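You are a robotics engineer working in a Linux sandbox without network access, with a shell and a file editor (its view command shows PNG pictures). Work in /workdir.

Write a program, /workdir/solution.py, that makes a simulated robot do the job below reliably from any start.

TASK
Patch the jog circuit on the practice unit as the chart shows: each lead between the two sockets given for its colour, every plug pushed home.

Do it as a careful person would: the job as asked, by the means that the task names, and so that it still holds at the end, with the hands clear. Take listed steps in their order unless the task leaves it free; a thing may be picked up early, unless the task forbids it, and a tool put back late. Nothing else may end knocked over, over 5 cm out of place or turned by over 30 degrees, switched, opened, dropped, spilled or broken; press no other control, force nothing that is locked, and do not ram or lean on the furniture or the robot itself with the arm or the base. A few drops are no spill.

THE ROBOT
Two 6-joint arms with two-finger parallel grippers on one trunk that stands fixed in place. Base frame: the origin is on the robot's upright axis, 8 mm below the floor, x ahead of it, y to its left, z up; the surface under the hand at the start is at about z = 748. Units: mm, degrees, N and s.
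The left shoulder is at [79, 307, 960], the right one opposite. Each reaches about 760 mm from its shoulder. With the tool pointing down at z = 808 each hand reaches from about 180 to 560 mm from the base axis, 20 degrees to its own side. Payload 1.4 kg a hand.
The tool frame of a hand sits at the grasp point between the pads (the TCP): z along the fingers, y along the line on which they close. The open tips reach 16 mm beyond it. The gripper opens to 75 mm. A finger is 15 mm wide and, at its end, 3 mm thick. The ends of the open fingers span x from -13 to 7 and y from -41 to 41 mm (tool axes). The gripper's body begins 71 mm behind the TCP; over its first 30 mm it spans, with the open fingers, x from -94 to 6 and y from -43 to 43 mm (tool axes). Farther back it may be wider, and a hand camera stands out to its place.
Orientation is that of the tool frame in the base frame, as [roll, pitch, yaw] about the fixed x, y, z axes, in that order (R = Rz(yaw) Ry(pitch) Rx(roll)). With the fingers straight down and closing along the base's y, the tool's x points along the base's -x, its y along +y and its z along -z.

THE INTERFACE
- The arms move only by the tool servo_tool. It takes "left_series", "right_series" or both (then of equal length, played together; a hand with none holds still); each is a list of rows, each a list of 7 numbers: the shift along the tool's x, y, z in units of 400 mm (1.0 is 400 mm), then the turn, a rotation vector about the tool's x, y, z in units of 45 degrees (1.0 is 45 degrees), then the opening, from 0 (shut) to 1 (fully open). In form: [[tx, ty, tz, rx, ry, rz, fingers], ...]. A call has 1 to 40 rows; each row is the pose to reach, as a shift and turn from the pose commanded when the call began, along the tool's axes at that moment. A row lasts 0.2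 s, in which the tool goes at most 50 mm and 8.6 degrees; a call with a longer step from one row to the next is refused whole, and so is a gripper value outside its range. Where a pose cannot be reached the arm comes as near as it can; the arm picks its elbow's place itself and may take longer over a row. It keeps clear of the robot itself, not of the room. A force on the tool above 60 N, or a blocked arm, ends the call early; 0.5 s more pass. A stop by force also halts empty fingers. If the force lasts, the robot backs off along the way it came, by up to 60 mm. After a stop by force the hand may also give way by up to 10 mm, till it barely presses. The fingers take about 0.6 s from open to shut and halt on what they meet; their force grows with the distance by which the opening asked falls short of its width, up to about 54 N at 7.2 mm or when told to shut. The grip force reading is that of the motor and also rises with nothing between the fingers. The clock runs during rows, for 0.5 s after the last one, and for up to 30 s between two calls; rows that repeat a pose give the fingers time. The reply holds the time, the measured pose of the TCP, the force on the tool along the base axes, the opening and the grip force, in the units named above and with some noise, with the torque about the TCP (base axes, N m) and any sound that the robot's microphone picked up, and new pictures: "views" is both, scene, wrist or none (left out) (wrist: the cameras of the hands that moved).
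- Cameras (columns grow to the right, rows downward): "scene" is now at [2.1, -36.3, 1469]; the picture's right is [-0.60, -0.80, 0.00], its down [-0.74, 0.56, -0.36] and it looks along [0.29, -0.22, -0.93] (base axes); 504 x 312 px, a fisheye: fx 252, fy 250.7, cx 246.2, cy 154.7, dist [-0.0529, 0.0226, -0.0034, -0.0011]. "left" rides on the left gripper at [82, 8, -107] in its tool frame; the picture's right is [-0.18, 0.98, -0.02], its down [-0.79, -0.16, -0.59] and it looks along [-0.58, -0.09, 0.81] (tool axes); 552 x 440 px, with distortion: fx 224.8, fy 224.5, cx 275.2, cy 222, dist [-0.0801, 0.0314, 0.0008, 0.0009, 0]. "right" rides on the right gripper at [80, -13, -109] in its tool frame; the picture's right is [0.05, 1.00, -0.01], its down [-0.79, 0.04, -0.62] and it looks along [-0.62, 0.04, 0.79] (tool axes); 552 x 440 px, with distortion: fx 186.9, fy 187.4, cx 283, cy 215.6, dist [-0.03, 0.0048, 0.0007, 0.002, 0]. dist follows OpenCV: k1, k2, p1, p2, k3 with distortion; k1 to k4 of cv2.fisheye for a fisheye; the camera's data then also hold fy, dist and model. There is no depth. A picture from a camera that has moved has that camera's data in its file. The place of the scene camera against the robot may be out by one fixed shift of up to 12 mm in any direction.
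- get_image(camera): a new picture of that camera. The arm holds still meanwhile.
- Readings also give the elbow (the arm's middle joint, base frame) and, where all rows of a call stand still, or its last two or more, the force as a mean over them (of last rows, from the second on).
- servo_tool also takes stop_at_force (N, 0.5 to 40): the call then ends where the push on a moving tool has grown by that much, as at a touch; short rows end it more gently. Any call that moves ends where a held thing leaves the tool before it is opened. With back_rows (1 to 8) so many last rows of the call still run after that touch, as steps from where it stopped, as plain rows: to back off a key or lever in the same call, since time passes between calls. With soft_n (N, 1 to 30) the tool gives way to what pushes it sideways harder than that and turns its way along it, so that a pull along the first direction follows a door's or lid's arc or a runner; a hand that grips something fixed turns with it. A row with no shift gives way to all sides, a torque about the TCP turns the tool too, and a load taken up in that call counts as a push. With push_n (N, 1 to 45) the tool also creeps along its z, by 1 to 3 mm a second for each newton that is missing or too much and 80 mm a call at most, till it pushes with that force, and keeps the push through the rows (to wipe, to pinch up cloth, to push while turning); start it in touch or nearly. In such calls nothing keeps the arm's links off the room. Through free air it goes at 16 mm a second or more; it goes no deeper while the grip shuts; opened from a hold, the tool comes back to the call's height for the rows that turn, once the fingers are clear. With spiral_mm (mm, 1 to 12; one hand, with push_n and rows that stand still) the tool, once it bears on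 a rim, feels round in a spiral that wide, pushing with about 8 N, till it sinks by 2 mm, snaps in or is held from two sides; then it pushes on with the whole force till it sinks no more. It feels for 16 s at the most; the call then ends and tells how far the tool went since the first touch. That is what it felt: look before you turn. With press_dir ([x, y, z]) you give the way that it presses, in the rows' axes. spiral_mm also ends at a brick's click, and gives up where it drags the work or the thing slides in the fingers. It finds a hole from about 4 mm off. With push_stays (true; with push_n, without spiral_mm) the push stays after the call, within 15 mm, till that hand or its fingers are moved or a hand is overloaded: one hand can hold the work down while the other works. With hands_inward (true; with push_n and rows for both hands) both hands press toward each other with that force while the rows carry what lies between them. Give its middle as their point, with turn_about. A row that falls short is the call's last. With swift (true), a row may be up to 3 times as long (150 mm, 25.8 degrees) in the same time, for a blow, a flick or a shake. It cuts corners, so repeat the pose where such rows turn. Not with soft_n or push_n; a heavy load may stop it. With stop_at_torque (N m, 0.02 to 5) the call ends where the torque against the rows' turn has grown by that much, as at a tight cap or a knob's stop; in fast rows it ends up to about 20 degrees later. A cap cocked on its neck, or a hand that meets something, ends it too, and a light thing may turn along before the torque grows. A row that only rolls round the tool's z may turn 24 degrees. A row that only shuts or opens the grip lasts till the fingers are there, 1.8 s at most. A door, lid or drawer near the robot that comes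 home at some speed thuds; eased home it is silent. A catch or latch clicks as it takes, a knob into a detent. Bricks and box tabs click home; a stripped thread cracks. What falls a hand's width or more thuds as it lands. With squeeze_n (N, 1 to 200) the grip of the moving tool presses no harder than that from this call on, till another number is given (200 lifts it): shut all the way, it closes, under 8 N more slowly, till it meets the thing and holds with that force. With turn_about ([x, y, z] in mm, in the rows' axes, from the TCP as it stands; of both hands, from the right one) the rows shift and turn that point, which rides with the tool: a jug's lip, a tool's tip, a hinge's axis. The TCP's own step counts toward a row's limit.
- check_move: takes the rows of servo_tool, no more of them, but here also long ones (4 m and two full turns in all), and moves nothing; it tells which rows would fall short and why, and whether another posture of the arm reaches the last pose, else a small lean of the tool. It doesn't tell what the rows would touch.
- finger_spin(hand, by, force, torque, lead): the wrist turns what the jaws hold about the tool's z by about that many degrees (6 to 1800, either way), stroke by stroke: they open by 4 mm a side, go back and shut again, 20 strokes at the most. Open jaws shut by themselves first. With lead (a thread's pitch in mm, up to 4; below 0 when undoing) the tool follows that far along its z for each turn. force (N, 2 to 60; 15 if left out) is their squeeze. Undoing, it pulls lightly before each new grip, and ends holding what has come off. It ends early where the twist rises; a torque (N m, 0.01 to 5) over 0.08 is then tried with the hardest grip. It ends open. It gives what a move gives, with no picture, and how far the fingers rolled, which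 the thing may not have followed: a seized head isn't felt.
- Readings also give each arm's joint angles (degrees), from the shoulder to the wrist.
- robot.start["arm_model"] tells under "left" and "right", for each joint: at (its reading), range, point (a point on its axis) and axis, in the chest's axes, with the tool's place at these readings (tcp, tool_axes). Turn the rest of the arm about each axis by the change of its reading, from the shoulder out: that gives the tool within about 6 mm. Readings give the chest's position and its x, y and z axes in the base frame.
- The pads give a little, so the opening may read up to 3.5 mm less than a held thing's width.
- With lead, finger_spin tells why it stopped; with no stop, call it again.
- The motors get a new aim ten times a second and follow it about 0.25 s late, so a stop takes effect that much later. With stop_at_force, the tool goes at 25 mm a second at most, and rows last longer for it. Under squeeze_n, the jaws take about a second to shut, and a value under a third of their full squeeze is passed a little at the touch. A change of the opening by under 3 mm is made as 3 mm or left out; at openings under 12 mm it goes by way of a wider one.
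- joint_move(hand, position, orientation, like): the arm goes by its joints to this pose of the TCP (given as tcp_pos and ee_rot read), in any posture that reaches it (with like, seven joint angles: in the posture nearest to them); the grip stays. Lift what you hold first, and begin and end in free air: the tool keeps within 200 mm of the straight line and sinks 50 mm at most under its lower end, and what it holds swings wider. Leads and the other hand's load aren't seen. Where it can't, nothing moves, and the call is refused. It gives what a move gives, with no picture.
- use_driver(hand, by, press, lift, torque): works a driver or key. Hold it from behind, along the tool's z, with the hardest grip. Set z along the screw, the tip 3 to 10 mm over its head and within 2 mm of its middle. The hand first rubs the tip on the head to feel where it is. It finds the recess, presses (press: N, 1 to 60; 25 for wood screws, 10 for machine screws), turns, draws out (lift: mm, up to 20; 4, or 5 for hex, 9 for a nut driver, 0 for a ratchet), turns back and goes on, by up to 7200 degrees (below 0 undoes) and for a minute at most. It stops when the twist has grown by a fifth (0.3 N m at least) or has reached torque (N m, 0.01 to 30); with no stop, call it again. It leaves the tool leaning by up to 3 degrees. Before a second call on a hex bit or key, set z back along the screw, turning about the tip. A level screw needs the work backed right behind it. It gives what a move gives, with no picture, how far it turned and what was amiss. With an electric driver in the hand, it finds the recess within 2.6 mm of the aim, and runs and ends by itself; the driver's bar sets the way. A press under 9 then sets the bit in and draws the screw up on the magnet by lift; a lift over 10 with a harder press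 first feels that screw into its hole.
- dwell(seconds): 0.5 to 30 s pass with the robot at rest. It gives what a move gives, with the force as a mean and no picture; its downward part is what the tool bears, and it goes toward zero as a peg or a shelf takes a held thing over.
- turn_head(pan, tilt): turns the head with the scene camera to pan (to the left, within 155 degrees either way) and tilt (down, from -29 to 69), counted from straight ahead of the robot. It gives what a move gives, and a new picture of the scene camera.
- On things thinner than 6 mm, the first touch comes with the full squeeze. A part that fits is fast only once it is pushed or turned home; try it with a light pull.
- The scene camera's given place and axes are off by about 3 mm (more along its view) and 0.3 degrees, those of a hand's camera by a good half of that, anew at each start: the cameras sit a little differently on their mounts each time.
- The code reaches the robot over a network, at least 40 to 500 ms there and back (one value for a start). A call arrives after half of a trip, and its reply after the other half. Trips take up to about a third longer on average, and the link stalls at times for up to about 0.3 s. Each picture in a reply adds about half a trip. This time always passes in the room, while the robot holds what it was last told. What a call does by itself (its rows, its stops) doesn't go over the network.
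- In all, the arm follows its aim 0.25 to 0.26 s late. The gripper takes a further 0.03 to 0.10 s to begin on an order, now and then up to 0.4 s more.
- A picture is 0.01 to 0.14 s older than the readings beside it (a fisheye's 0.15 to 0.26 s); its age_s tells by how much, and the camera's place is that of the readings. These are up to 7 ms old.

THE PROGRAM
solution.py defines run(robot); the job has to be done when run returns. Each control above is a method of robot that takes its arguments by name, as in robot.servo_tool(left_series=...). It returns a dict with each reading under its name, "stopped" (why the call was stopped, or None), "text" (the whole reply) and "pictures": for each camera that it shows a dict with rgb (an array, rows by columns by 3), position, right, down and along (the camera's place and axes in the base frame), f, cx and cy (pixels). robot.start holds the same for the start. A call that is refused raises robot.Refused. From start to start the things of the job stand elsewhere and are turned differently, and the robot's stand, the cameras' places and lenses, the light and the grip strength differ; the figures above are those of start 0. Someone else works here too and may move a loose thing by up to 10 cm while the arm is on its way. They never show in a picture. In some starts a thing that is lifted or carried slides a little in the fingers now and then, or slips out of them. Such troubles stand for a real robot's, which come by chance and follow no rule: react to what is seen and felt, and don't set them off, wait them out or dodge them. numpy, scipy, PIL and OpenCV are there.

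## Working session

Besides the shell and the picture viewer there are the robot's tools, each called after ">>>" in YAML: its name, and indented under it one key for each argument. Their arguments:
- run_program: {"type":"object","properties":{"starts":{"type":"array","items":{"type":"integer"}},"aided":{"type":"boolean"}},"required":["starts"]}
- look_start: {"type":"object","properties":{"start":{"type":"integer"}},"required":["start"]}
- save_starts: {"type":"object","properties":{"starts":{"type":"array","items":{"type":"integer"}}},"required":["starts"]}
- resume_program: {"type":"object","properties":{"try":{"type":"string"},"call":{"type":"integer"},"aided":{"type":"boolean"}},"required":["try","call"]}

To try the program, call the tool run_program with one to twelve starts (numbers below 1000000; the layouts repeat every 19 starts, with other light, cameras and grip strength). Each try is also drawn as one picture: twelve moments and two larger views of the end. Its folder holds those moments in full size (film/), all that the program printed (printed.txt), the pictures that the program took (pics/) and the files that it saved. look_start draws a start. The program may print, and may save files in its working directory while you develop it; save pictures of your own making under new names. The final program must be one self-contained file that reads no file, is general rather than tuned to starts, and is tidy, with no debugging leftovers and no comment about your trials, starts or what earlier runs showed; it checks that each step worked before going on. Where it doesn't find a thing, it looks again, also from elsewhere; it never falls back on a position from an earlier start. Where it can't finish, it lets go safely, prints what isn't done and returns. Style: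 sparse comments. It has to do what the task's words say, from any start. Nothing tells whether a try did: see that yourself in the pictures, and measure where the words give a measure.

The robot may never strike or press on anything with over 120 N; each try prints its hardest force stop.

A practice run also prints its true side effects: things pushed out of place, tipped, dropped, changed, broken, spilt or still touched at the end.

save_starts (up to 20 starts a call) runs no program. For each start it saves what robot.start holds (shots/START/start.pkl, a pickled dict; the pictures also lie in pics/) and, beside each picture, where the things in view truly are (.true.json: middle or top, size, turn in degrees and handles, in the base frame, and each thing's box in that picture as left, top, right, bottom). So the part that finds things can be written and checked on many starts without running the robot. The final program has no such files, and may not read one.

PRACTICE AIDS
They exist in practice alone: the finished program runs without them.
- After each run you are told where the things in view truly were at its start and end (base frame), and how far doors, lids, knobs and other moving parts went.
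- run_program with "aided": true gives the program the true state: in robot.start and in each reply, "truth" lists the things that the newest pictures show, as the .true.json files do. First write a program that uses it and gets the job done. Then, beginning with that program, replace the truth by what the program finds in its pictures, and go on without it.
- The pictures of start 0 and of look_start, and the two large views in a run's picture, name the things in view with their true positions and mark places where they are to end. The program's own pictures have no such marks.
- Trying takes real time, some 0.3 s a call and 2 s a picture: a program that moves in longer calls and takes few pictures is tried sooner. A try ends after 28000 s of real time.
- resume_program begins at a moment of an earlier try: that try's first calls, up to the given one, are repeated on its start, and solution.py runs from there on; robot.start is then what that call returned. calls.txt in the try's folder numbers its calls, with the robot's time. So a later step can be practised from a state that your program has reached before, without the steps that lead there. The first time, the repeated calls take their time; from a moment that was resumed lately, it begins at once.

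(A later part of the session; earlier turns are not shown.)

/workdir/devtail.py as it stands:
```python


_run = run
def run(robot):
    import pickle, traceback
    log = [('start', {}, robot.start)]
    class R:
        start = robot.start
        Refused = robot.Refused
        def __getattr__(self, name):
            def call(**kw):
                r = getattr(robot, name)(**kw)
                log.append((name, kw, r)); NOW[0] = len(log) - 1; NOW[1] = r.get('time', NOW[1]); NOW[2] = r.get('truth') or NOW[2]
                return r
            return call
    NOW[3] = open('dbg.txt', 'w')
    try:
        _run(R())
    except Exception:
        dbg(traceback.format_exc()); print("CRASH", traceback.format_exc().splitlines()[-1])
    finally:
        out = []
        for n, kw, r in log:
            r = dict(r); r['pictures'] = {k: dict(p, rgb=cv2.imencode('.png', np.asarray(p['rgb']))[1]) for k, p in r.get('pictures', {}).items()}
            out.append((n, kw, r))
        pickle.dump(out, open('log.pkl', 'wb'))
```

```bash
cd /workdir; cat src/50_plan.py src/55_hands.py src/60_job.py; cat build.py ed.py
```

```text
class Planner(Mover):
    """Chooses the hand and the grip for a plug, and a place to lay it down if it has to be taken anew."""
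    OPENING = 30
    # Grips as (tilt, lean, skew), each with a cost; only a firm one can plug in.
    TILTS = {31: 0, 26: 6, 37: 6, 23: 14}
    FIRM_GRIPS = [(cost + 1.5 * abs(lean) + 0.8 * abs(skew), (tilt, lean, skew)) for tilt, cost in TILTS.items()
                  for lean in (0, -8, 8, -16, 16) for skew in (0, -14, 14, -27, 27)]
    ANY_GRIPS = sorted((0.4 * abs(tilt - 14) + abs(lean) + 0.6 * abs(skew), (tilt, lean, skew + about))
                       for tilt in (14, 0, 28) for lean in (0, -13, 13, -26, 26) for skew in (0, -22, 22)
                       for about in (0, 180))

    def hold(self, tilt, lean=0, skew=0):
        """The hand's pose in the frame of a plug that it takes off the bench."""
        depth = (BARREL_RADIUS * self.scale - 9 * abs(np.sin(np.radians(lean)))) / np.cos(np.radians(lean))
        return (frame([-6 * self.scale, 0, 0], turn([lean, 0, 0]) @ heading(skew))
                @ frame([np.interp(tilt, [0, 23, 31], [-10, -7.5, -4]), 0, -depth], hand_axes(0, tilt)) @ frame(-FINGERTIP))

    def hover(self, plug, grip, lift):
        return shifted(plug @ self.hold(*grip), heading(yaw_of(plug[:3, 0])) @ turn([grip[1], 0, 0]) @ UP * lift)

    def awkwardness(self, arm, T, opening=OPENING):
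        """A cost for how near a pose comes to the joints' ends, to solid things and to the cords."""
        leeway = arm.leeway(T)
        firm = self.clearance(arm, T, opening, self.obstacles()) if leeway > 4 else -1
        if firm < 0:
            return np.inf
        soft = self.clearance(arm, T, opening, self.nuisances())
        return 2 * max(0, 10 - leeway) + 3 * max(0, 8 - firm) + 2 * max(0, 8 - soft)

    def best_grip(self, arm, plug, grips, limit=np.inf):
        best = (limit, None)
        for cost, grip in grips:
            if cost >= best[0]:
                break
            cost += self.awkwardness(arm, self.hover(plug, grip, 0))
            if cost < best[0] and self.awkwardness(arm, self.hover(plug, grip, 60)) < np.inf:
                best = (cost, grip)
        return best if best[1] else (np.inf, None)

    def best_roll(self, arm, socket, hold):
        """The cost of plugging in with this hand, and the plug's pose at home, rolled as suits the arm."""
        options = []
        for roll in (0, -12, 12, -24, 24, -36, 36):
            seat = self.seat(socket) @ frame(rotation=turn([roll, 0, 0]))
            cost = abs(roll) + sum(self.awkwardness(arm, shifted(seat @ hold, shift), 14)
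                                   for shift in ([-1, 0, 0], [-20, 0, 0], [-35, 0, 20]))
            options.append((cost / 2, seat))
        return min(options, key=lambda option: option[0])

    def pluggers(self, socket):
        """For each hand, the grips with which it can fill this socket; the cheapest first."""
        costs = {(arm, tilt): self.best_roll(arm, socket, self.hold(tilt))[0] + 5 * (arm.side in self.parked)
                 for arm in self.workers for tilt in self.TILTS}
        least = min(costs.values())
        if least == np.inf:
            raise Trouble("no hand reaches socket %d from the left" % (socket + 1))
        return {arm: sorted((cost + costs[arm, grip[0]] - least, grip) for cost, grip in self.FIRM_GRIPS)
                for arm in self.workers}

    def direct(self, plug, pluggers):
        """The cost, hand and grip for taking a plug straight to its socket."""
        best = (np.inf, None, None)
        for arm, grips in pluggers.items():
            cost, grip = self.best_grip(arm, plug, grips, best[0])
            if grip:
                best = (cost, arm, grip)
        return best

    def spots(self, plug, others, shunned):
        """Places on the bench to lay a plug down, each with a cost; the cheapest first."""
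        spots = []
        for x, y in itertools.product((-70, -95), range(-300, 301, 20)):
            margin = cv2.pointPolygonTest(self.bench, (x, y), True)
            if margin < -25 or shunned[0] < y < shunned[1]:
                continue
            for yaw in range(-135, 136, 15):
                spot = frame([x, y, BARREL_RADIUS * self.scale], heading(yaw))
                crowding = sum(max(0, 50 - apart(spot, other)) for other in others)
                astray = 0.15 * abs(yaw) + 40 * (plug[0, 0] < -0.5 and yaw * plug[1, 3] > 0)
                spots.append((0.2 * apart(spot, plug) + astray + 2 * crowding + max(0, 5 - margin), spot))
        return sorted(spots, key=lambda spot: spot[0])

    def detour(self, plug, spots, pluggers):
        """The cost, hand, grip and spot for laying a plug down where it is easier to take."""
        takers = []
        for arm, about in itertools.product(self.workers, (False, True)):
            cost, grip = self.best_grip(arm, plug, [one for one in self.ANY_GRIPS if (one[1][2] > 90) == about])
            if grip:
                takers.append((cost + 10 * (arm.side in self.parked), arm, grip, (grip[0], 0, 180 * about)))
        best = (np.inf, None, None, None)
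        plain = {arm: [one for one in grips if one[1][1:] == (0, 0)][:2] for arm, grips in pluggers.items()}
        for cost, spot in spots if takers else []:
            if cost >= best[0]:
                break
            cost, arm, grip = min(((self.best_grip(arm, spot, [(cost + taking, laid)], best[0])[0], arm, grip)
                                   for taking, arm, grip, laid in takers), key=lambda option: option[0])
            for spring in (-15, 15):
                if cost < best[0]:
                    cost += min(self.direct(spot @ frame(rotation=heading(spring)), plain)[0],
                                200 + apart(spot, self.goal) / 2) / 2
            if cost < best[0]:
                best = (cost, arm, grip, spot)
        return best


class Handler(Planner):
    """Picks plugs up, lays them down and plugs them in."""

    def pick(self, arm, colour, plug, grip):
        """Takes a plug and lifts it; gives its pose in the hand."""
        arm.opening = self.OPENING
        view = self.travel(arm, self.hover(plug, grip, 60))
        arm.place(view)
        found = self.loose_plugs(view, colour, low=plug[:2, 3] - 90, high=plug[:2, 3] + 90)
        near = [seen for seen, _ in found if apart(seen, plug) < 32 and seen[:3, 0] @ plug[:3, 0] > 0.85]
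        if not near:
            raise Trouble("the %s plug is not where it was" % colour)
        plug = near[0]
        dbg('near', pp(plug), err(colour, plug), np.array([100 * o for _, o in found]).round())  # DEV
        for _ in range(3):
            view = self.look(arm, self.move(arm, self.hover(plug, grip, 20), speed=100, rest=2, views="wrist"))
            plug = self.refit(arm, view, colour, plug)
            view, depth = self.touch_down(arm, plug, grip)
            meant = view.tool @ np.linalg.inv(self.hold(*grip))
            plug = self.refit(arm, view, colour, shifted(plug, UP * (meant - plug)[2, 3] * (depth < 9)))
            dbg('down', depth, arm.force, unapply(meant, plug[:3, 3]))  # DEV
            if (abs(unapply(meant, plug[:3, 3])) < [3, 5, 4]).all():
                break
        held = np.linalg.inv(view.tool) @ plug
        self.grip(arm, 0)
        dbg('shut', arm.width, arm.force)  # DEV
        self.check_grip(arm, colour)
        view = self.look(arm, self.move(arm, self.hover(plug, grip, 35), speed=80, rest=1, views="wrist"))
        return self.in_hand(arm, view, colour, held)

    def refit(self, arm, view, colour, plug):
        arm.place(view)
        plug, overlap = fit_plug([view], colour, plug, self.scale, [10, 10, 0.01, 20, 0.03])
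        dbg('fit', pp(plug), err(colour, plug), overlap, view.anchored)  # DEV
        if overlap < 0.6:
            raise Trouble("the %s plug doesn't show clearly" % colour)
        return plug

    def touch_down(self, arm, plug, grip):
        """Lowers the fingers around a plug until they bear on the bench; gives the view and the extra depth."""
        self.move(arm, self.hover(plug, grip, 16), self.hover(plug, grip, 7), speed=40, rest=2)
        free = arm.force[2]
        for depth in (1.5, 3.5, 5.5, 7.5, 9.5):
            self.move(arm, self.hover(plug, grip, -depth), speed=30, rest=2)
            if arm.force[2] - free > 3:
                break
        view = self.look(arm, strained=True)
        arm.place(view)
        return view, depth

    def check_grip(self, arm, colour):
        if not 8.5 < arm.width / self.scale < 14:
            raise Trouble("the %s plug is not in the fingers" % colour)

    def in_hand(self, arm, view, colour, held):
        """The plug's pose between the pads; a picture shows all of it but its distance from the camera."""
        self.check_grip(arm, colour)
        axis = held[:3, 0] * [1, 0, 1] / np.hypot(held[0, 0], held[2, 0])
        across = np.array([0, np.sign(held[1, 1]), 0])
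        guess = view.tool @ frame(held[:3, 3] * [1, 0, 1], np.c_[axis, across, np.cross(axis, across)])
        plug, overlap = fit_plug([view], colour, guess, self.scale, [0.3, 0.3, 1, 1.5, 4])
        ray = (guess - view.pose)[:3, 3] / apart(guess, view.pose)
        plug = shifted(plug, ray * (ray @ (guess - plug)[:3, 3]))
        dbg('in hand', difference(guess, plug), overlap, pp(plug), err(colour, plug), 'tip', unapply(plug, apply(view.tool, FINGERTIP)))  # DEV
        if overlap < 0.5:
            raise Trouble("the %s plug sits badly in the fingers" % colour)
        return np.linalg.inv(view.tool) @ plug

    def load(self, held):
        return apply(held, np.linspace([-20, 0, -3], [PIN_END, 0, 0], 4) * self.scale)

    def lay_down(self, arm, colour, held, spot):
        view = self.travel(arm, shifted(spot @ np.linalg.inv(held), 30 * UP), self.load(held))
        held = self.in_hand(arm, view, colour, held)
        goal = spot @ np.linalg.inv(held)
        goal = shifted(goal, UP * (max(0, -apply(goal, FINGER_SKIN)[:, 2].min()) - 1))
        self.move(arm, goal, speed=50, rest=1)
        self.grip(arm, 24)
        self.move(arm, shifted(goal, 45 * UP), speed=100)

    def align(self, arm, view, goal, tolerance):
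        """Steers the hand by the face until it is at the goal; gives the last view."""
        for _ in range(4):
            if not view.anchored:
                raise Trouble("the sockets don't show")
            step = np.linalg.inv(view.tool) @ goal
            if apart(view.tool, goal) < tolerance:
                break
            reply = self.move(arm, arm.true(arm.command) @ step, speed=50, rest=2, views="wrist")
            view = self.look(arm, reply)
        return view

    def press(self, arm, view, held, seat):
        """Pushes a plug on with growing force; tells whether it snapped home and whether it went in at all."""
        start, aim, pin = view.tool, arm.true(arm.command), apply(held, [PIN_END * self.scale, 0, 0])
        first, stroke = (seat - start @ held)[0, 3], STROKE * self.scale
        gone, trim, depths = np.zeros(3), np.zeros(3), []

        def pushing(force):
            ahead = np.clip(gone[0], first - stroke + 1, first) + 3
            return arm.loaded(arm.reading_for(shifted(aim, trim + [ahead, 0, 0])), pin, force * self.unit[:3, 0])

        # The arm stops as blocked when it lags too far for long, so the hardest pushes are brief.
        steady = 10 * 92 / apart(pushing(0), pushing(10))
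        for force in (0, 7, 14, 21, 28, 35, 42, 48):
            targets = [pushing(force), pushing(force), pushing(steady)] if force > steady else [pushing(force)]
            reply = self.command(arm, targets, 240 if force > steady else 80 if force else 25, 2, "wrist")
            view = self.look(arm, reply, strained=True)
            snapped = "snap" in reply["text"]
            dbg('press', force, stroke - first + (view.tool - start)[0, 3], (view.tool - start)[:3, 3], difference(start, view.tool)[3:], view.anchored, arm.force, snapped, err(self.colour, view.tool @ held))  # DEV
            if reply["short"] or not view.anchored:
                break
            gone = (view.tool - start)[:3, 3]
            trim = np.clip(trim - gone * [0, 0.5, 0.7], -6, 6)
            depths.append(stroke - first + gone[0])
            stuck = force > 10 and depths[-1] - depths[1] < 0.6 and depths[-1] < (3 if force < 20 else 7)
            if snapped or stuck or np.hypot(*gone[1:]) > 8 or depths[-1] > stroke + 6:
                break
        if not reply["short"]:
            self.move(arm, shifted(aim, np.clip(gone, -8, [first + 4, 8, 8])), speed=150, rest=1)
        return snapped, snapped or (len(depths) > 2 and not stuck and np.hypot(*gone[1:]) < 8)

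    def withdraw(self, arm, socket):
        """Lets go of a plug in its socket and looks at it; gives how far it is from home, or None if it's gone."""
        self.grip(arm, 24)
        here = arm.true(arm.command)
        view = self.look(arm, self.move(arm, shifted(here, [-4, 0, 25]), shifted(here, [-10, 0, 55]), speed=90,
                                        rest=2, views="wrist"))
        return self.standing_out(view, socket)

    def standing_out(self, view, socket):
        seat = self.seat(socket)
        plug, overlap = fit_plug([view], self.filled[socket], seat, self.scale, [8, 0.5, 0.1, 2, 0.5])
        dbg('seated', socket, difference(seat, plug), overlap, view.anchored, err(self.filled[socket], seat))  # DEV
        return (seat - plug)[0, 3] if overlap > 0.55 else None

    def insert(self, arm, colour, held, socket):
        _, seat = self.best_roll(arm, socket, np.linalg.inv(held))
        self.colour = colour  # DEV

        def before(gap, offset=(0, 0)):
            return shifted(seat, [-STROKE * self.scale - gap, *offset]) @ np.linalg.inv(held)

        view = self.travel(arm, before(20, (0, 20)), self.load(held))
        for offset in ((0, 0), (0, -3), (0, 3), (3, 0), (-3, 0)):
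            held = self.in_hand(arm, view, colour, held)
            view = self.align(arm, view, before(5, offset), 1.0)
            self.in_hand(arm, view, colour, held)  # DEV
            snapped, entered = self.press(arm, view, held, seat)
            if entered:
                break
            view = self.look(arm, self.move(arm, shifted(arm.true(arm.command), [-14, 0, 0]), speed=50, rest=2,
                                            views="wrist"))
        else:
            raise Trouble("the %s plug doesn't find its socket" % colour)
        self.filled[socket] = colour
        gap = self.withdraw(arm, socket)
        if gap is None:
            del self.filled[socket]
            raise Trouble("the %s plug did not stay in its socket" % colour)
        if snapped:
            self.snapped.add(socket)


class Job(Handler):
    def __init__(self, robot):
        super().__init__(robot)
        self.workers = []
        self.wiring = {}
        self.snapped = set()
        self.loose = {colour: [] for colour in HUES}
        self.detours = dict.fromkeys(HUES, 0)

    def calibrate(self, arm):
        """Learns a hand's errors from its fingertips and the face; tells whether that worked."""
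        fixes, tips = 0, False
        near = np.clip(unapply(self.unit, arm.base)[1], -90, 90)
        for y, distance, tilts, yaw in ((near, 250, (40, 30, 20), 0), (near / 2, 260, (15, 30), 0),
                                        (near + 50, 240, (30, 20), 35), (near - 50, 240, (30, 20), -35)):
            place = self.vantage([-15, y, 30], distance, tilts, [arm], yaw)
            if place is None:
                continue
            arm.opening = self.OPENING if tips else 75
            view = self.travel(*place)
            fixes += view.anchored
            if not tips:
                tips = self.sight_tips(arm, self.look(arm, self.grip(arm, self.OPENING, "wrist"), True), view)
                dbg('tips', tips, arm.errors[12:15])  # DEV
        return fixes > 0

    def study_chart(self):
        for y, distance in ((0, 400), (90, 380), (-90, 380), (0, 470), (40, 340)):
            place = self.vantage([260, y, 100], distance, (50, 42, 58), self.workers)
            found = place and read_chart(self.travel(*place))
            if found:
                self.wiring, row = found
                self.chart = (row, [-95, -230, -150], [150, 230, 200])
                dbg('chart', self.wiring, pp(row))  # DEV
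                return
        raise Trouble("the chart could not be read")

    def survey(self, colours):
        """Looks about until all loose plugs of these colours are found."""
        wanted = {colour: 2 - list(self.filled.values()).count(colour) for colour in colours}
        known = [plug[:3, 3] for colour in colours for plug in self.loose[colour]]
        places = [(-40, 230), (-40, -230), (-90, 0), (40, 290), (40, -290), (-120, 150), (-120, -150)]
        if known:
            middle = np.mean(known, 0)[:2]
            places = [middle, *sorted(places, key=lambda place: np.linalg.norm(place - middle))]
        found = {colour: [] for colour in colours}
        for x, y in places:
            place = self.vantage([x, y, 0], 280, (5, 20, 35), self.workers)
            if place is None:
                continue
            place[0].opening = self.OPENING
            view = self.travel(*place)
            for colour in colours:
                merged = []
                for plug, overlap in sorted(found[colour] + self.loose_plugs(view, colour), key=lambda fit: -fit[1]):
                    if all(apart(plug, other) > 22 for other, _ in merged):
                        merged.append((plug, overlap))
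                found[colour] = merged
            if all(sum(overlap > 0.76 for _, overlap in found[colour]) >= wanted[colour] for colour in colours):
                break
        for colour in colours:
            self.loose[colour] = [plug for plug, _ in found[colour][:wanted[colour]]]
            for plug, overlap in found[colour]: dbg('survey', colour, pp(plug), overlap, err(colour, plug))  # DEV

    def shadow(self, colour):
        """The stretch of bench that a lead will hang over, and the other leads' plugs that lie there."""
        right, left = sorted(SOCKETS[self.wiring[colour], 1] * self.scale)
        return (right - 40, left + 40), [(other, plug) for other in HUES if other != colour
                                         for plug in self.loose[other] if right - 40 < plug[1, 3] < left + 40
                                         and plug[0, 3] < 0]

    def advance(self, colour, plugs, shunned=(0, 0)):
        """Plugs one of these plugs in or, where that is awkward or not wanted yet, lays it somewhere better."""
        middle = np.mean([plug[1, 3] for plug in plugs])
        free = [socket for socket in self.wiring[colour] if socket not in self.filled]
        socket = min(free, key=lambda k: abs(SOCKETS[k, 1] - middle))
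        self.goal = self.seat(socket)
        pluggers = self.pluggers(socket)

        def crossing(plug):
            sides = [unapply(plug, other[:3, 3])[1] for other in self.loose[colour]]
            return 15 * (sum(sides) * (np.mean(self.wiring[colour]) - socket) > 1)

        plans = []
        for plug in plugs if shunned == (0, 0) else []:
            cost, arm, grip = self.direct(plug, pluggers)
            plans.append((cost + crossing(plug), arm, grip, plug, None))
        toll = 45 + 15 * self.detours[colour]
        for plug in plugs if all(plan[0] > toll for plan in plans) else []:
            others = [other for lead in self.loose.values() for other in lead if other is not plug]
            cost, arm, grip, spot = self.detour(plug, self.spots(plug, others, shunned), pluggers)
            plans.append((cost + crossing(plug) + toll, arm, grip, plug, spot))
        cost, arm, grip, plug, spot = min(plans, key=lambda plan: plan[0])
        dbg('PLAN', colour, socket, [round(p[0]) if p[0] < 1e9 else None for p in plans], arm and arm.side, grip, pp(plug), spot is not None and pp(spot))  # DEV
        if cost == np.inf:
            raise Trouble("no hand can take the %s plug" % colour)
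        held = self.pick(arm, colour, plug, grip)
        if spot is None:
            self.insert(arm, colour, held, socket)
            self.loose[colour] = [other for other in self.loose[colour] if other is not plug]
            self.detours[colour] = 0
        else:
            self.lay_down(arm, colour, held, spot)
            self.loose[colour] = [spot if other is plug else other for other in self.loose[colour]]
            self.detours[colour] += 1

    def open_leads(self):
        return [colour for colour, sockets in self.wiring.items() if not set(sockets) <= set(self.filled)]

    def step(self):
        def burden(colour):
            begun = colour in self.filled.values()
            return np.ptp(self.wiring[colour]) + 1.5 * len(self.shadow(colour)[1]) - 99 * begun

        colour = min(self.open_leads(), key=burden)
        (right, left), covered = self.shadow(colour)
        clearing = covered and colour not in self.filled.values() and self.detours[covered[0][0]] < 3
        moved = covered[0][0] if clearing else colour
        self.survey([moved])
        if not self.loose[moved]:
            raise Trouble("no loose %s plug is to be seen" % moved)
        if not clearing:
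            return self.advance(colour, self.loose[colour])
        plugs = [plug for other, plug in self.shadow(colour)[1] if other == moved]
        if plugs:
            self.advance(moved, plugs, (right - 25, left + 25))

    def let_go(self):
        """Puts down whatever a hand still holds."""
        for arm in self.arms.values():
            if arm.opening == 0:
                here = arm.true(arm.read)
                if arm.width > 2 and here[2, 3] > 25:
                    here = frame([min(here[0, 3], -80) if abs(here[1, 3]) < 240 else here[0, 3], here[1, 3], here[2, 3]], here[:3, :3])
                    self.move(arm, here, frame([*here[:2, 3], 19], here[:3, :3]), speed=80)
                self.grip(arm, 24)
                self.move(arm, shifted(arm.true(arm.command), 45 * UP), speed=100)

    def run(self):
        for arm in self.arms.values():
            self.move(arm, *arm.between(arm.true(arm.read), self.home(arm)), speed=240)
            self.parked.add(arm.side)
        self.find_unit()
        nearest = sorted(self.arms.values(), key=lambda arm: np.linalg.norm(arm.base - self.unit[:3, 3]))
        self.workers = [arm for arm in nearest if self.calibrate(arm)]
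        self.study_chart()
        self.survey(list(HUES))
        ground = [*corners([0, -UNIT_HALF], [UNIT_DEPTH, UNIT_HALF]) * self.scale,
                  *(plug[:2, 3] for lead in self.loose.values() for plug in lead)]
        self.bench = cv2.convexHull(np.array(ground, np.float32))
        setbacks = 0
        while self.open_leads() and setbacks < 3:
            try:
                self.step()
            except Trouble as trouble:
                dbg('TROUBLE', trouble)  # DEV
                setbacks += 1
                self.let_go()
            if NOW[1] > 900: break  # DEV
        for arm in self.arms.values():
            self.park(arm)
        self.head_view(yaw_of(self.state[:3]), 55)  # DEV
        print(sorted(self.filled), sorted(self.snapped), setbacks)  # DEV


def run(robot):
    Job(robot).run()
import glob,sys,re
mode=sys.argv[1] if len(sys.argv)>1 else 'dev'
s=''.join(open(f).read() for f in sorted(glob.glob('src/[0-9]*.py'))).replace('@LETTERING@',open('lettering.txt').read())
open('sol.py','w').write(s)
if mode=='final': s=''.join(l for l in s.splitlines(True) if not l.rstrip().endswith('# DEV')).rstrip()+'\n'
elif mode=='lib': sys.exit()
else:
    if mode!='dev': s+=open(mode).read()
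    s+=open('devtail.py').read()
open('solution.py','w').write(s)
def sub(f,a,b):
    import glob
    f=glob.glob(f'/workdir/src/{f}*')[0]
    s=open(f).read(); assert s.count(a)==1,(f,s.count(a),a); open(f,'w').write(s.replace(a,b))
def func(f,name,new):
    import glob,re
    f=glob.glob(f'/workdir/src/{f}*')[0]
    L=open(f).read().split('\n')
    I=[i for i,l in enumerate(L) if re.match(r'\s*(def|class) %s\b'%name,l)]; assert len(I)==1,(name,I)
    i=I[0]; ind=len(L[i])-len(L[i].lstrip()); j=i+1
    while j<len(L) and (not L[j].strip() or len(L[j])-len(L[j].lstrip())>ind): j+=1
    k=j
    while not L[k-1].strip(): k-=1
    L[i:(k if new.strip() else j)]=new.strip('\n').split('\n') if new.strip() else []
    open(f,'w').write('\n'.join(L))
```

```bash
cd /workdir; cat devtail.py sm.py lg.py rp.py; ls runs runs/012* ; python3 sm.py 12
```

```text
_run = run
def run(robot):
    import pickle, traceback
    log = [('start', {}, robot.start)]
    class R:
        start = robot.start
        Refused = robot.Refused
        def __getattr__(self, name):
            def call(**kw):
                r = getattr(robot, name)(**kw)
                log.append((name, kw, r)); NOW[0] = len(log) - 1; NOW[1] = r.get('time', NOW[1]); NOW[2] = r.get('truth') or NOW[2]
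                return r
            return call
    NOW[3] = open('dbg.txt', 'w')
    try:
        _run(R())
    except Exception:
        dbg(traceback.format_exc()); print("CRASH", traceback.format_exc().splitlines()[-1])
    finally:
        out = []
        for n, kw, r in log:
            r = dict(r); r['pictures'] = {k: dict(p, rgb=cv2.imencode('.png', np.asarray(p['rgb']))[1]) for k, p in r.get('pictures', {}).items()}
            out.append((n, kw, r))
        pickle.dump(out, open('log.pkl', 'wb'))
import sys,re,glob
def nums(s): return [float(x) for x in re.findall(r'-?\d+\.?\d*',s)]
def I(v): return ','.join('%d'%round(x) for x in v)
for arg in sys.argv[1:]:
  run,_,st=arg.partition('/')
  for d in sorted(glob.glob(f'runs/{int(run):03d}_start{st or "*"}')):
    print('\n==',d[5:],end='')
    for l in open(d+'/dbg.txt'):
        m=re.match(r'\[(\d+) (\d+)s\] (.*)',l)
        if not m: continue
        i,t,s=m.groups(); B=re.findall(r'\[([^\]]*)\]',s)
        if s.startswith('PLAN'):
            w=s.split(); g=re.search(r'\((.*?)\)',s); a=re.search(r'(left|right)',s)
            print('\n%s %s%s %s(%s) @%s%s'%(i,w[1][0],w[2],a and a.group(1)[0].upper(),g and g.group(1).replace(' ',''),I([nums(B[1])[k] for k in (0,1,3)]),' >'+I([nums(B[2])[k] for k in (0,1,3)]) if len(B)>2 else ''),end=' ')
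        elif s.startswith('down'): print('d%s:%s'%(s.split()[1],I(nums(B[1])[:2])),end=' ')
        elif s.startswith('press'):
            w=s.split(); f=float(w[1])
            if f==0: print('|e'+(I(nums(B[-1])) if 'err [' in s else ''),end=' ')
            print('%d:%.1f%s'%(f,float(w[2]),'*' if re.search(r'\] True err',s) else ''),end=' ')
        elif s.startswith('seated'): print('seat%.1f'%nums(B[0])[0],end=' ')
        elif s.startswith(('TROUBLE','ROUTE','NOTE')): print('<%s %s>'%(i,s[:70].replace('TROUBLE ','')),end=' ')
        elif s.startswith('SURPRISE'): print('S!',end=' ')
        elif s.startswith('REPLY') and s!="REPLY ['heard: snap']": print('<%s %s>'%(i,re.sub(r'stopped in row \d+ \(\w+ hand\): |the ','',s[8:])[:28]),end=' ')
print()
import pickle,cv2,glob,numpy as np
def load(run):
    run,_,st=str(run).partition('/')
    d=glob.glob(f'/workdir/runs/{int(run):03d}_start{st or "*"}')[0]
    log=pickle.load(open(d+'/log.pkl','rb'))
    return log
def pic(log,i,cam=None):
    p=log[i][2]['pictures']; p=p[cam] if cam else list(p.values())[0]
    return dict(p,rgb=cv2.imdecode(p['rgb'],cv2.IMREAD_COLOR))
def reply(log,i):
    r=dict(log[i][2]); r['pictures']={k:pic(log,i,k) for k in r['pictures']}; return r
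def things(log,name,upto=None):
    d={}
    for n,kw,r in log[:upto]:
        for t in r.get('truth') or []:
            if t['name']==name: d[tuple(t['centre'])]=t
    return list(d.values())
def save(name,ims,cols):
    h=max(i.shape[0] for i in ims); w=max(i.shape[1] for i in ims)
    rows=(len(ims)+cols-1)//cols
    out=np.zeros((h*rows,w*cols,3),np.uint8)
    for k,i in enumerate(ims):
        i=np.clip(i,0,255).astype(np.uint8)
        if i.ndim==2: i=np.dstack([i]*3)
        out[k//cols*h:k//cols*h+i.shape[0],k%cols*w:k%cols*w+i.shape[1]]=i
    cv2.imwrite(name,out[...,::-1])
if __name__=='__main__':
    import sys
    log=load(sys.argv[1]); ims=[]; ids=[]
    for a in sys.argv[3:]:
        if '-' in a: ids+=range(int(a.split('-')[0]),int(a.split('-')[1])+1)
        else: ids.append(int(a))
    for i in ids:
        if i>=len(log): break
        for cam in log[i][2]['pictures']:
            im=pic(log,i,cam)['rgb']
            if cam!='scene': im=im[::-1,::-1].copy()
            cv2.putText(im,f'{i} {cam}',(5,20),0,0.7,(255,0,255),2); ims.append(im)
    cols=int(sys.argv[2])
    if cols>3: ims=[cv2.resize(i,None,fx=3/cols,fy=3/cols,interpolation=cv2.INTER_AREA) for i in ims]
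    save('/workdir/v/m.png',ims,cols)
"""replay a run's pictures through the Cell"""
from lg import *
import sol,time,sys
from sol import *
sol.dbg=lambda *a:None
class Rob: pass
def replay(run,upto,keep=None):
    log=load(run); rob=Rob(); rob.start=reply(log,0); c=Job(rob); views={}; last=None
    for i in range(1,min(upto+1,len(log))):
        n,kw,_=log[i]; r=reply(log,i)
        if 'scene' in r['pictures'] and n=='get_image' and c.state[0]==0:
            s,f=c.face.search(View(r['pictures']['scene']),742)
            if s>.6: unit,scale=f; c.believe(np.r_[unit[:3,3],yaw_of(unit[:3,0]),scale,c.state[5:]])
        for side in SIDES:
            if side in r['pictures']:
                a=c.arms[side]; w=a.width; a.take_readings(r)
                tips=w>70 and a.width<40 and last is not None and len(kw.get(side+'_series',[]))==2
                v=c.look(a,r,tips or np.linalg.norm(a.force)>8); v.arm=a; v.width=a.width; v.truth=r.get('truth'); v.scale=c.scale
                if tips: c.sight_tips(a,v,last)
                sol.NOW[2]=v.truth; err('red',np.eye(4)); v.unit=sol.NOW[4]
                last=v
                if keep is None or i in keep: views[i]=v
    return log,c,views
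def true_plugs(v,colour):
    out=[]
    for t in v.truth or []:
        if t['name']==colour+' practice plug':
            out.append(np.linalg.inv(v.unit)@frame(t['centre'],heading(t['yaw']+90,t['tilt']-90)))
    return out
def crop(v,P,z=6,r=40,solids=(BARREL,RELIEF),img=None,draw=True):
    u=v.pixels(P[:3,3]).round().astype(int)
    im=v.rgb if img is None else np.dstack([img]*3)
    im=cv2.getRectSubPix(np.clip(im,0,255).astype(np.uint8),(2*r+1,2*r+1),(float(u[0]),float(u[1])))
    im=cv2.resize(im,None,fx=z,fy=z,interpolation=cv2.INTER_CUBIC)
    for s in solids if draw else []:
        q=((v.pixels(apply(P,s*v.scale))-u+r+.5)*z-.5)
        cv2.polylines(im,[cv2.convexHull(q.round().astype(np.int32))],True,(255,0,255),1)
    return im[::-1,::-1]
runs:
002_start3
003_start3
005_start3
006_start3
007_start3
008_start0
008_start1
008_start10
008_start16
008_start18
008_start2
008_start4
008_start5
008_start6
008_start7
008_start8
008_start9
009_start16
010_start3
011_start0
011_start11
011_start3
012_start0
012_start11
012_start3

runs/012_start0:
calls.txt
dbg.txt
film
film.png
log.pkl
pics
printed.txt
solution.py

runs/012_start11:
calls.txt
dbg.txt
film
film.png
log.pkl
pics
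printed.txt
solution.py

runs/012_start3:
calls.txt
dbg.txt
film
film.png
log.pkl
pics
printed.txt
solution.py

== 012_start0
24 y7 R(31,0,0) @-102,243,83 d1.5:-3,0 |e-5,-1,0,0,5 0:-0.2 7:0.6 14:4.9 21:9.7* seat1.5 
42 y8 R(31,-8,0) @-45,215,90 d1.5:-4,0 d3.5:-4,0 d3.5:-4,0 |e-5,-1,1,-7,7 0:-1.7 7:-0.9 14:3.8 21:8.9* seat1.9 
69 b3 R(31,0,0) @-90,-199,-80 d1.5:-5,0 d1.5:-3,-1 |e-5,0,1,1,4 0:-1.8 7:2.6 14:4.0 21:9.4* seat1.3 
91 b1 R(31,8,0) @-41,-190,-75 <96 the blue plug doesn't show clearly> 
97 b1 R(31,8,0) @-41,-190,-75 <102 the blue plug doesn't show clearly> 
103 b1 R(31,8,0) @-41,-190,-74 d1.5:-10,1 d1.5:-4,-1 d1.5:-4,0 |e-6,0,1,1,5 0:-2.9 7:-1.1 14:2.3 21:4.3 28:8.4* seat0.4 
130 r0 L(14,0,180) @84,292,172 >-70,240,-105 d5.5:0,1 
144 r0 L(31,0,14) @-79,226,-137 d3.5:0,1 |e-4,1,1,0,4 0:-0.4 7:4.1 14:10.1* seat1.2 
164 r6 L(37,-16,0) @39,236,-26 d1.5:-5,0 d3.5:-4,-2 d3.5:-4,-2 |e-8,-1,-4,-5,17 0:-7.0 7:-6.7 14:-6.4 S! |e-7,1,1,-1,10 0:-3.0 7:-1.6 14:-1.4 |e-8,1,3,-2,4 0:-3.4 7:-2.7 14:1.2 21:3.3 28:7.6* <212 left hand out of reach, appr> <212 the left hand did not get where it should> 
== 012_start11
21 b3 L(31,0,0) @-92,-142,-79 d1.5:-2,0 |e-2,2,0,1,1 0:-1.6 7:3.1 14:6.2 21:10.3* seat0.4 
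40 b1 L(31,8,0) @-46,-119,-74 d1.5:-4,1 d1.5:-3,0 |e-4,1,1,0,2 0:-3.3 7:3.4 14:4.7 21:6.0 28:5.5 35:58.1 S! seat-0.1 
63 y7 L(31,0,0) @-128,232,100 d1.5:-2,0 |e-3,0,-1,-1,6 0:-2.6 7:-2.4 14:-2.6 |e-3,0,1,0,2 0:-3.7 7:-3.7 14:-3.7 S! |e-4,0,0,0,4 0:-2.6 7:-0.3 14:1.6 21:2.2 28:1.1 35:49.9 S! seat-7.4 
101 y8 L(31,0,0) @-70,230,68 d1.5:-3,-1 d1.5:-3,0 |e-3,1,0,0,6 0:-1.1 7:0.3 14:1.6 21:1.5 28:1.0 35:54.0 S! seat-8.4 
126 r0 L(14,0,180) @-13,274,-172 >-70,260,-75 d5.5:0,-1 <137 left hand out of reach, appr> <137 the left hand did not get where it should> 
142 r0 L(31,0,27) @-72,262,-119 d3.5:-1,0 |e-9,1,0,-1,6 0:-4.0 7:-2.6 14:-2.2 S! |e-9,0,0,-1,3 0:-8.5 7:0.5 S! |e-9,0,0,-1,5 0:-2.2 7:-1.1 14:-1.0 |e-8,0,-2,-4,4 0:-1.4 7:3.0 S! S! S! |e-8,0,-2,-1,2 0:-0.8 7:0.4 14:10.6 <194 the red plug doesn't find its socket> <195 force on tool passed its lim> 
== 012_start3
23 y7 L(31,0,0) @-91,229,95 d1.5:-2,0 |e-3,0,0,0,3 0:-0.6 7:2.2 14:5.0 21:6.7 28:7.5 35:60.5 S! seat1.8 
44 y8 L(31,0,0) @-67,203,90 d3.5:0,0 S! |e-3,1,-3,-1,2 0:-0.5 7:1.5 14:3.5 21:4.6 28:4.4 35:57.3 S! seat-2.6 
67 b3 L(31,0,0) @-148,-207,-98 d5.5:2,-1 |e-3,1,1,-1,1 0:-0.4 7:3.5 14:6.0 21:6.1 28:5.4 35:59.5 <87 left hand out of reach, appr> S! seat-1.9 
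89 b1 L(31,0,0) @-120,-126,-91 d1.5:0,9 d1.5:-2,8 d1.5:-2,8 |e-3,0,0,0,1 0:0.7 7:2.4 14:2.5 S! |e-1,0,1,0,-2 0:-2.0 7:-1.9 14:-1.6 S! |e-3,0,0,1,0 0:0.5 7:1.0 14:1.1 |e-2,1,0,0,-2 0:-2.3 7:0.5 14:0.9 S! |e-4,0,0,1,-2 0:-2.5 7:-2.4 14:-3.1 S! <141 the blue plug doesn't find its socket> 
145 b1 L(31,0,0) @-73,115,23 d1.5:7,-9 d1.5:5,-7 d1.5:5,-8 |e0,-1,-1,0,0 0:2.5 7:3.7 14:4.5 21:6.2 28:6.2 35:6.3 42:6.6 S! S! |e2,-2,-1,-6,-14 0:3.0 7:3.2 14:3.2 21:3.2 S! |e3,-2,-1,-1,-10 0:3.8 7:8.3 14:8.5 21:8.6 28:8.7 35:8.6 42:8.8 48:10.0 S! S! |e6,-2,-2,-3,-12 0:5.1 7:6.7 14:7.1 S! |e7,-1,-2,0,-9 0:4.5 7:6.5 14:5.9 S! <212 the blue plug doesn't find its socket> 
216 b1 L(31,0,0) @-76,117,38 d1.5:11,-10 d1.5:6,-7 d1.5:6,-7 |e6,-1,-6,1,-2 0:4.5 7:7.5 14:10.8 21:13.6 28:13.7 35:13.5 42:13.3 48:13.2 S! seat-3.8 
248 r0 L(14,0,180) @-91,244,-156 >-70,240,-60 d3.5:-15,5 d1.5:-10,5 d1.5:-10,5 
270 r0 L(31,0,27) @-81,231,-106 d1.5:-18,4 d3.5:-1,14 d1.5:-13,7 <285 the red plug is not in the fingers> 
```

View /workdir/start0/pics/000_scene.png

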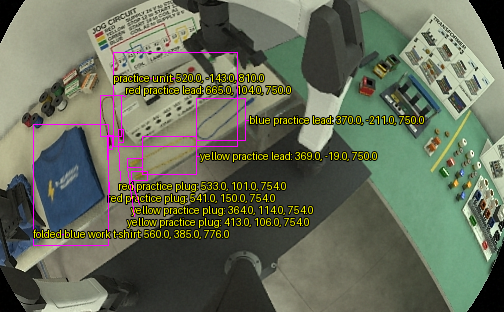

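View /workdir/runs/012_start3/film.png

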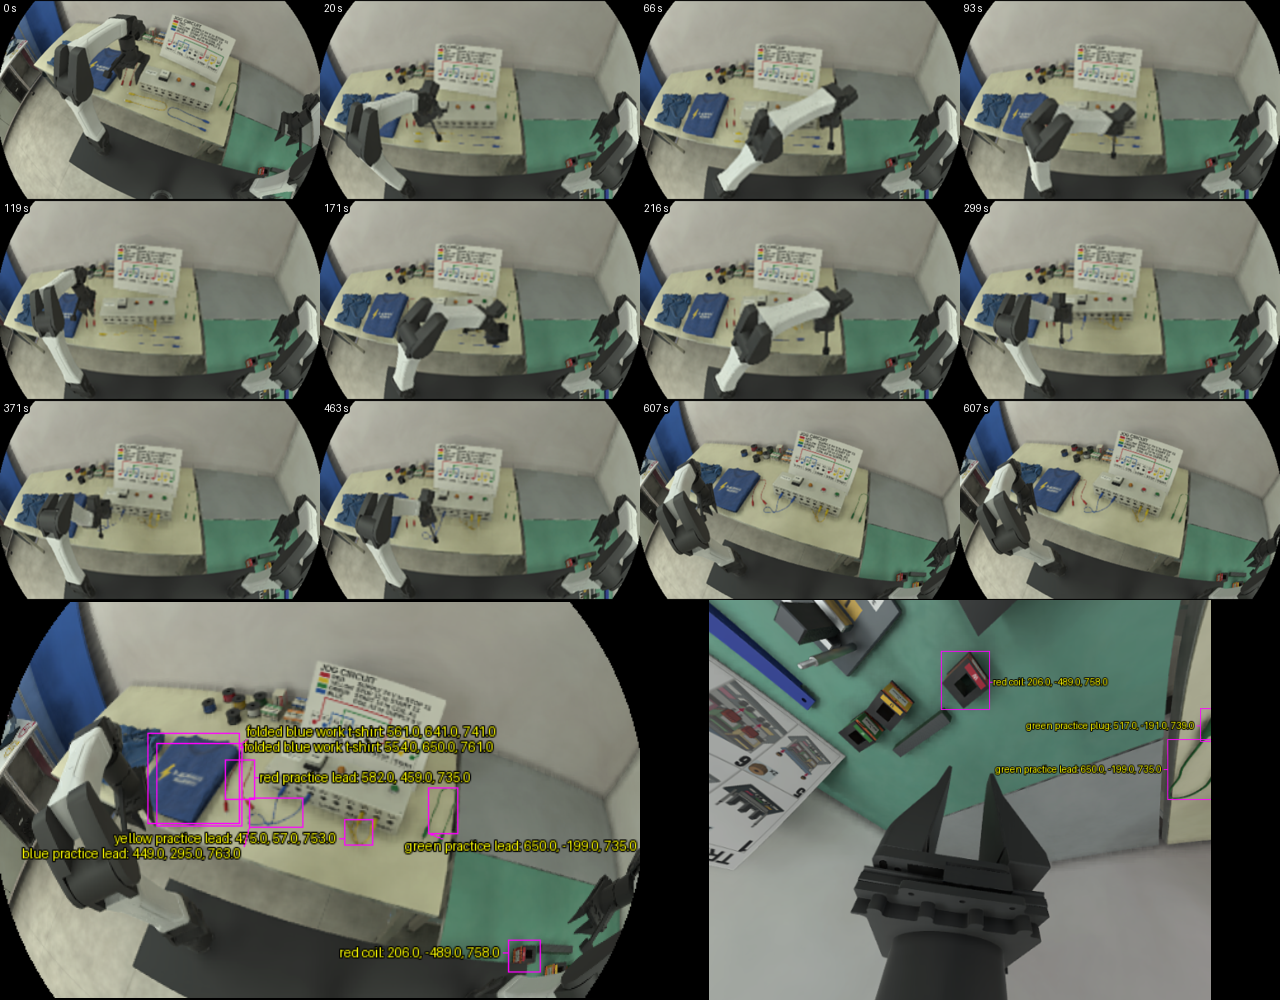

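```bash
cd /workdir; python3 lg.py 12/0 3 6 9 12 15 18 22; cat runs/012_start3/printed.txt; ls shots; cat shots/3/pics/*scene*.true.json 2>/dev/null | head -80; ls shots/3 shots/3/*
```

```text
[1, 3, 7, 8] [] 3
0
1
10
11
12
13
14
15
16
17
18
19
2
22
3
35
37
38
4
41
5
6
7
8
9
{"time_s": 0.0, "things": [{"name": "red practice lead", "centre": [589.0, 452.0, 735.0], "corners": [[663.0, 488.0, 734.0], [487.0, 453.0, 739.0], [500.0, 405.0, 739.0], [668.0, 447.0, 734.0]], "top_z": 739.0}, {"name": "red practice plug", "centre": [470.0, 396.0, 739.0], "size": [13.0, 13.0, 49.0], "yaw": 106.0, "tilt": 90, "foot_top_z": [732.0, 745.0]}, {"name": "red practice plug", "centre": [456.0, 444.0, 739.0], "size": [13.0, 13.0, 49.0], "yaw": 106.0, "tilt": 90, "foot_top_z": [732.0, 745.0]}, {"name": "yellow practice lead", "centre": [397.0, 232.0, 735.0], "corners": [[413.0, 332.0, 739.0], [364.0, 328.0, 739.0], [388.0, 145.0, 734.0], [418.0, 150.0, 734.0]], "top_z": 739.0, "box": [208, 148, 263, 173]}, {"name": "yellow practice plug", "centre": [361.0, 360.0, 739.0], "size": [13.0, 13.0, 49.0], "yaw": 5.0, "tilt": 90, "foot_top_z": [732.0, 745.0]}, {"name": "yellow practice plug", "centre": [411.0, 364.0, 739.0], "size": [13.0, 13.0, 49.0], "yaw": 5.0, "tilt": 90, "foot_top_z": [732.0, 745.0]}, {"name": "green practice lead", "centre": [650.0, -199.0, 735.0], "corners": [[560.0, -150.0, 739.0], [548.0, -198.0, 739.0], [724.0, -237.0, 734.0], [731.0, -203.0, 734.0]], "top_z": 739.0, "box": [350, 128, 375, 163]}, {"name": "green practice plug", "centre": [530.0, -142.0, 739.0], "size": [13.0, 13.0, 49.0], "yaw": -104.0, "tilt": 90, "foot_top_z": [732.0, 745.0]}, {"name": "green practice plug", "centre": [517.0, -191.0, 739.0], "size": [13.0, 13.0, 49.0], "yaw": -104.0, "tilt": 90, "foot_top_z":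 [732.0, 745.0]}, {"name": "blue practice lead", "centre": [384.0, 41.0, 735.0], "corners": [[372.0, 121.0, 734.0], [349.0, -55.0, 739.0], [399.0, -60.0, 739.0], [410.0, 118.0, 734.0]], "top_z": 739.0, "box": [263, 167, 318, 200]}, {"name": "blue practice plug", "centre": [345.0, -86.0, 739.0], "size": [13.0, 13.0, 49.0], "yaw": -6.0, "tilt": 90, "foot_top_z": [732.0, 745.0], "box": [313, 199, 329, 207]}, {"name": "blue practice plug", "centre": [395.0, -91.0, 739.0], "size": [13.0, 13.0, 49.0], "yaw": -6.0, "tilt": 90, "foot_top_z": [732.0, 745.0], "box": [318, 186, 333, 194]}, {"name": "red coil", "centre": [206.0, -489.0, 758.0], "size": [51.0, 51.0, 51.0], "yaw": -177.0, "tilt": 0, "foot_top_z": [732.0, 783.0], "box": [402, 257, 427, 283]}, {"name": "practice unit", "centre": [515.0, 123.0, 794.0], "size": [409.0, 124.0, 124.0], "yaw": -90.0, "tilt": 0, "foot_top_z": [732.0, 856.0], "box": [218, 102, 341, 176]}, {"name": "practice stop button", "centre": [530.0, 44.0, 836.0], "handles": [[530.0, 44.0, 839.0]], "moves": "slides", "axis": [0.0, 0.0, -1.0], "now": -0.0, "shut_open": [0.0, 3.0]}, {"name": "practice start button", "centre": [530.0, -34.0, 836.0], "handles": [[530.0, -34.0, 839.0]], "moves": "slides", "axis": [0.0, 0.0, -1.0], "now": -0.0, "shut_open": [0.0, 3.0]}]}shots/3/start.pkl

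shots/3:
pics
start.pkl

shots/3/pics:
000_left.json
000_left.png
000_left.true.json
000_right.json
000_right.png
000_right.true.json
000_scene.json
000_scene.png
000_scene.true.json
```

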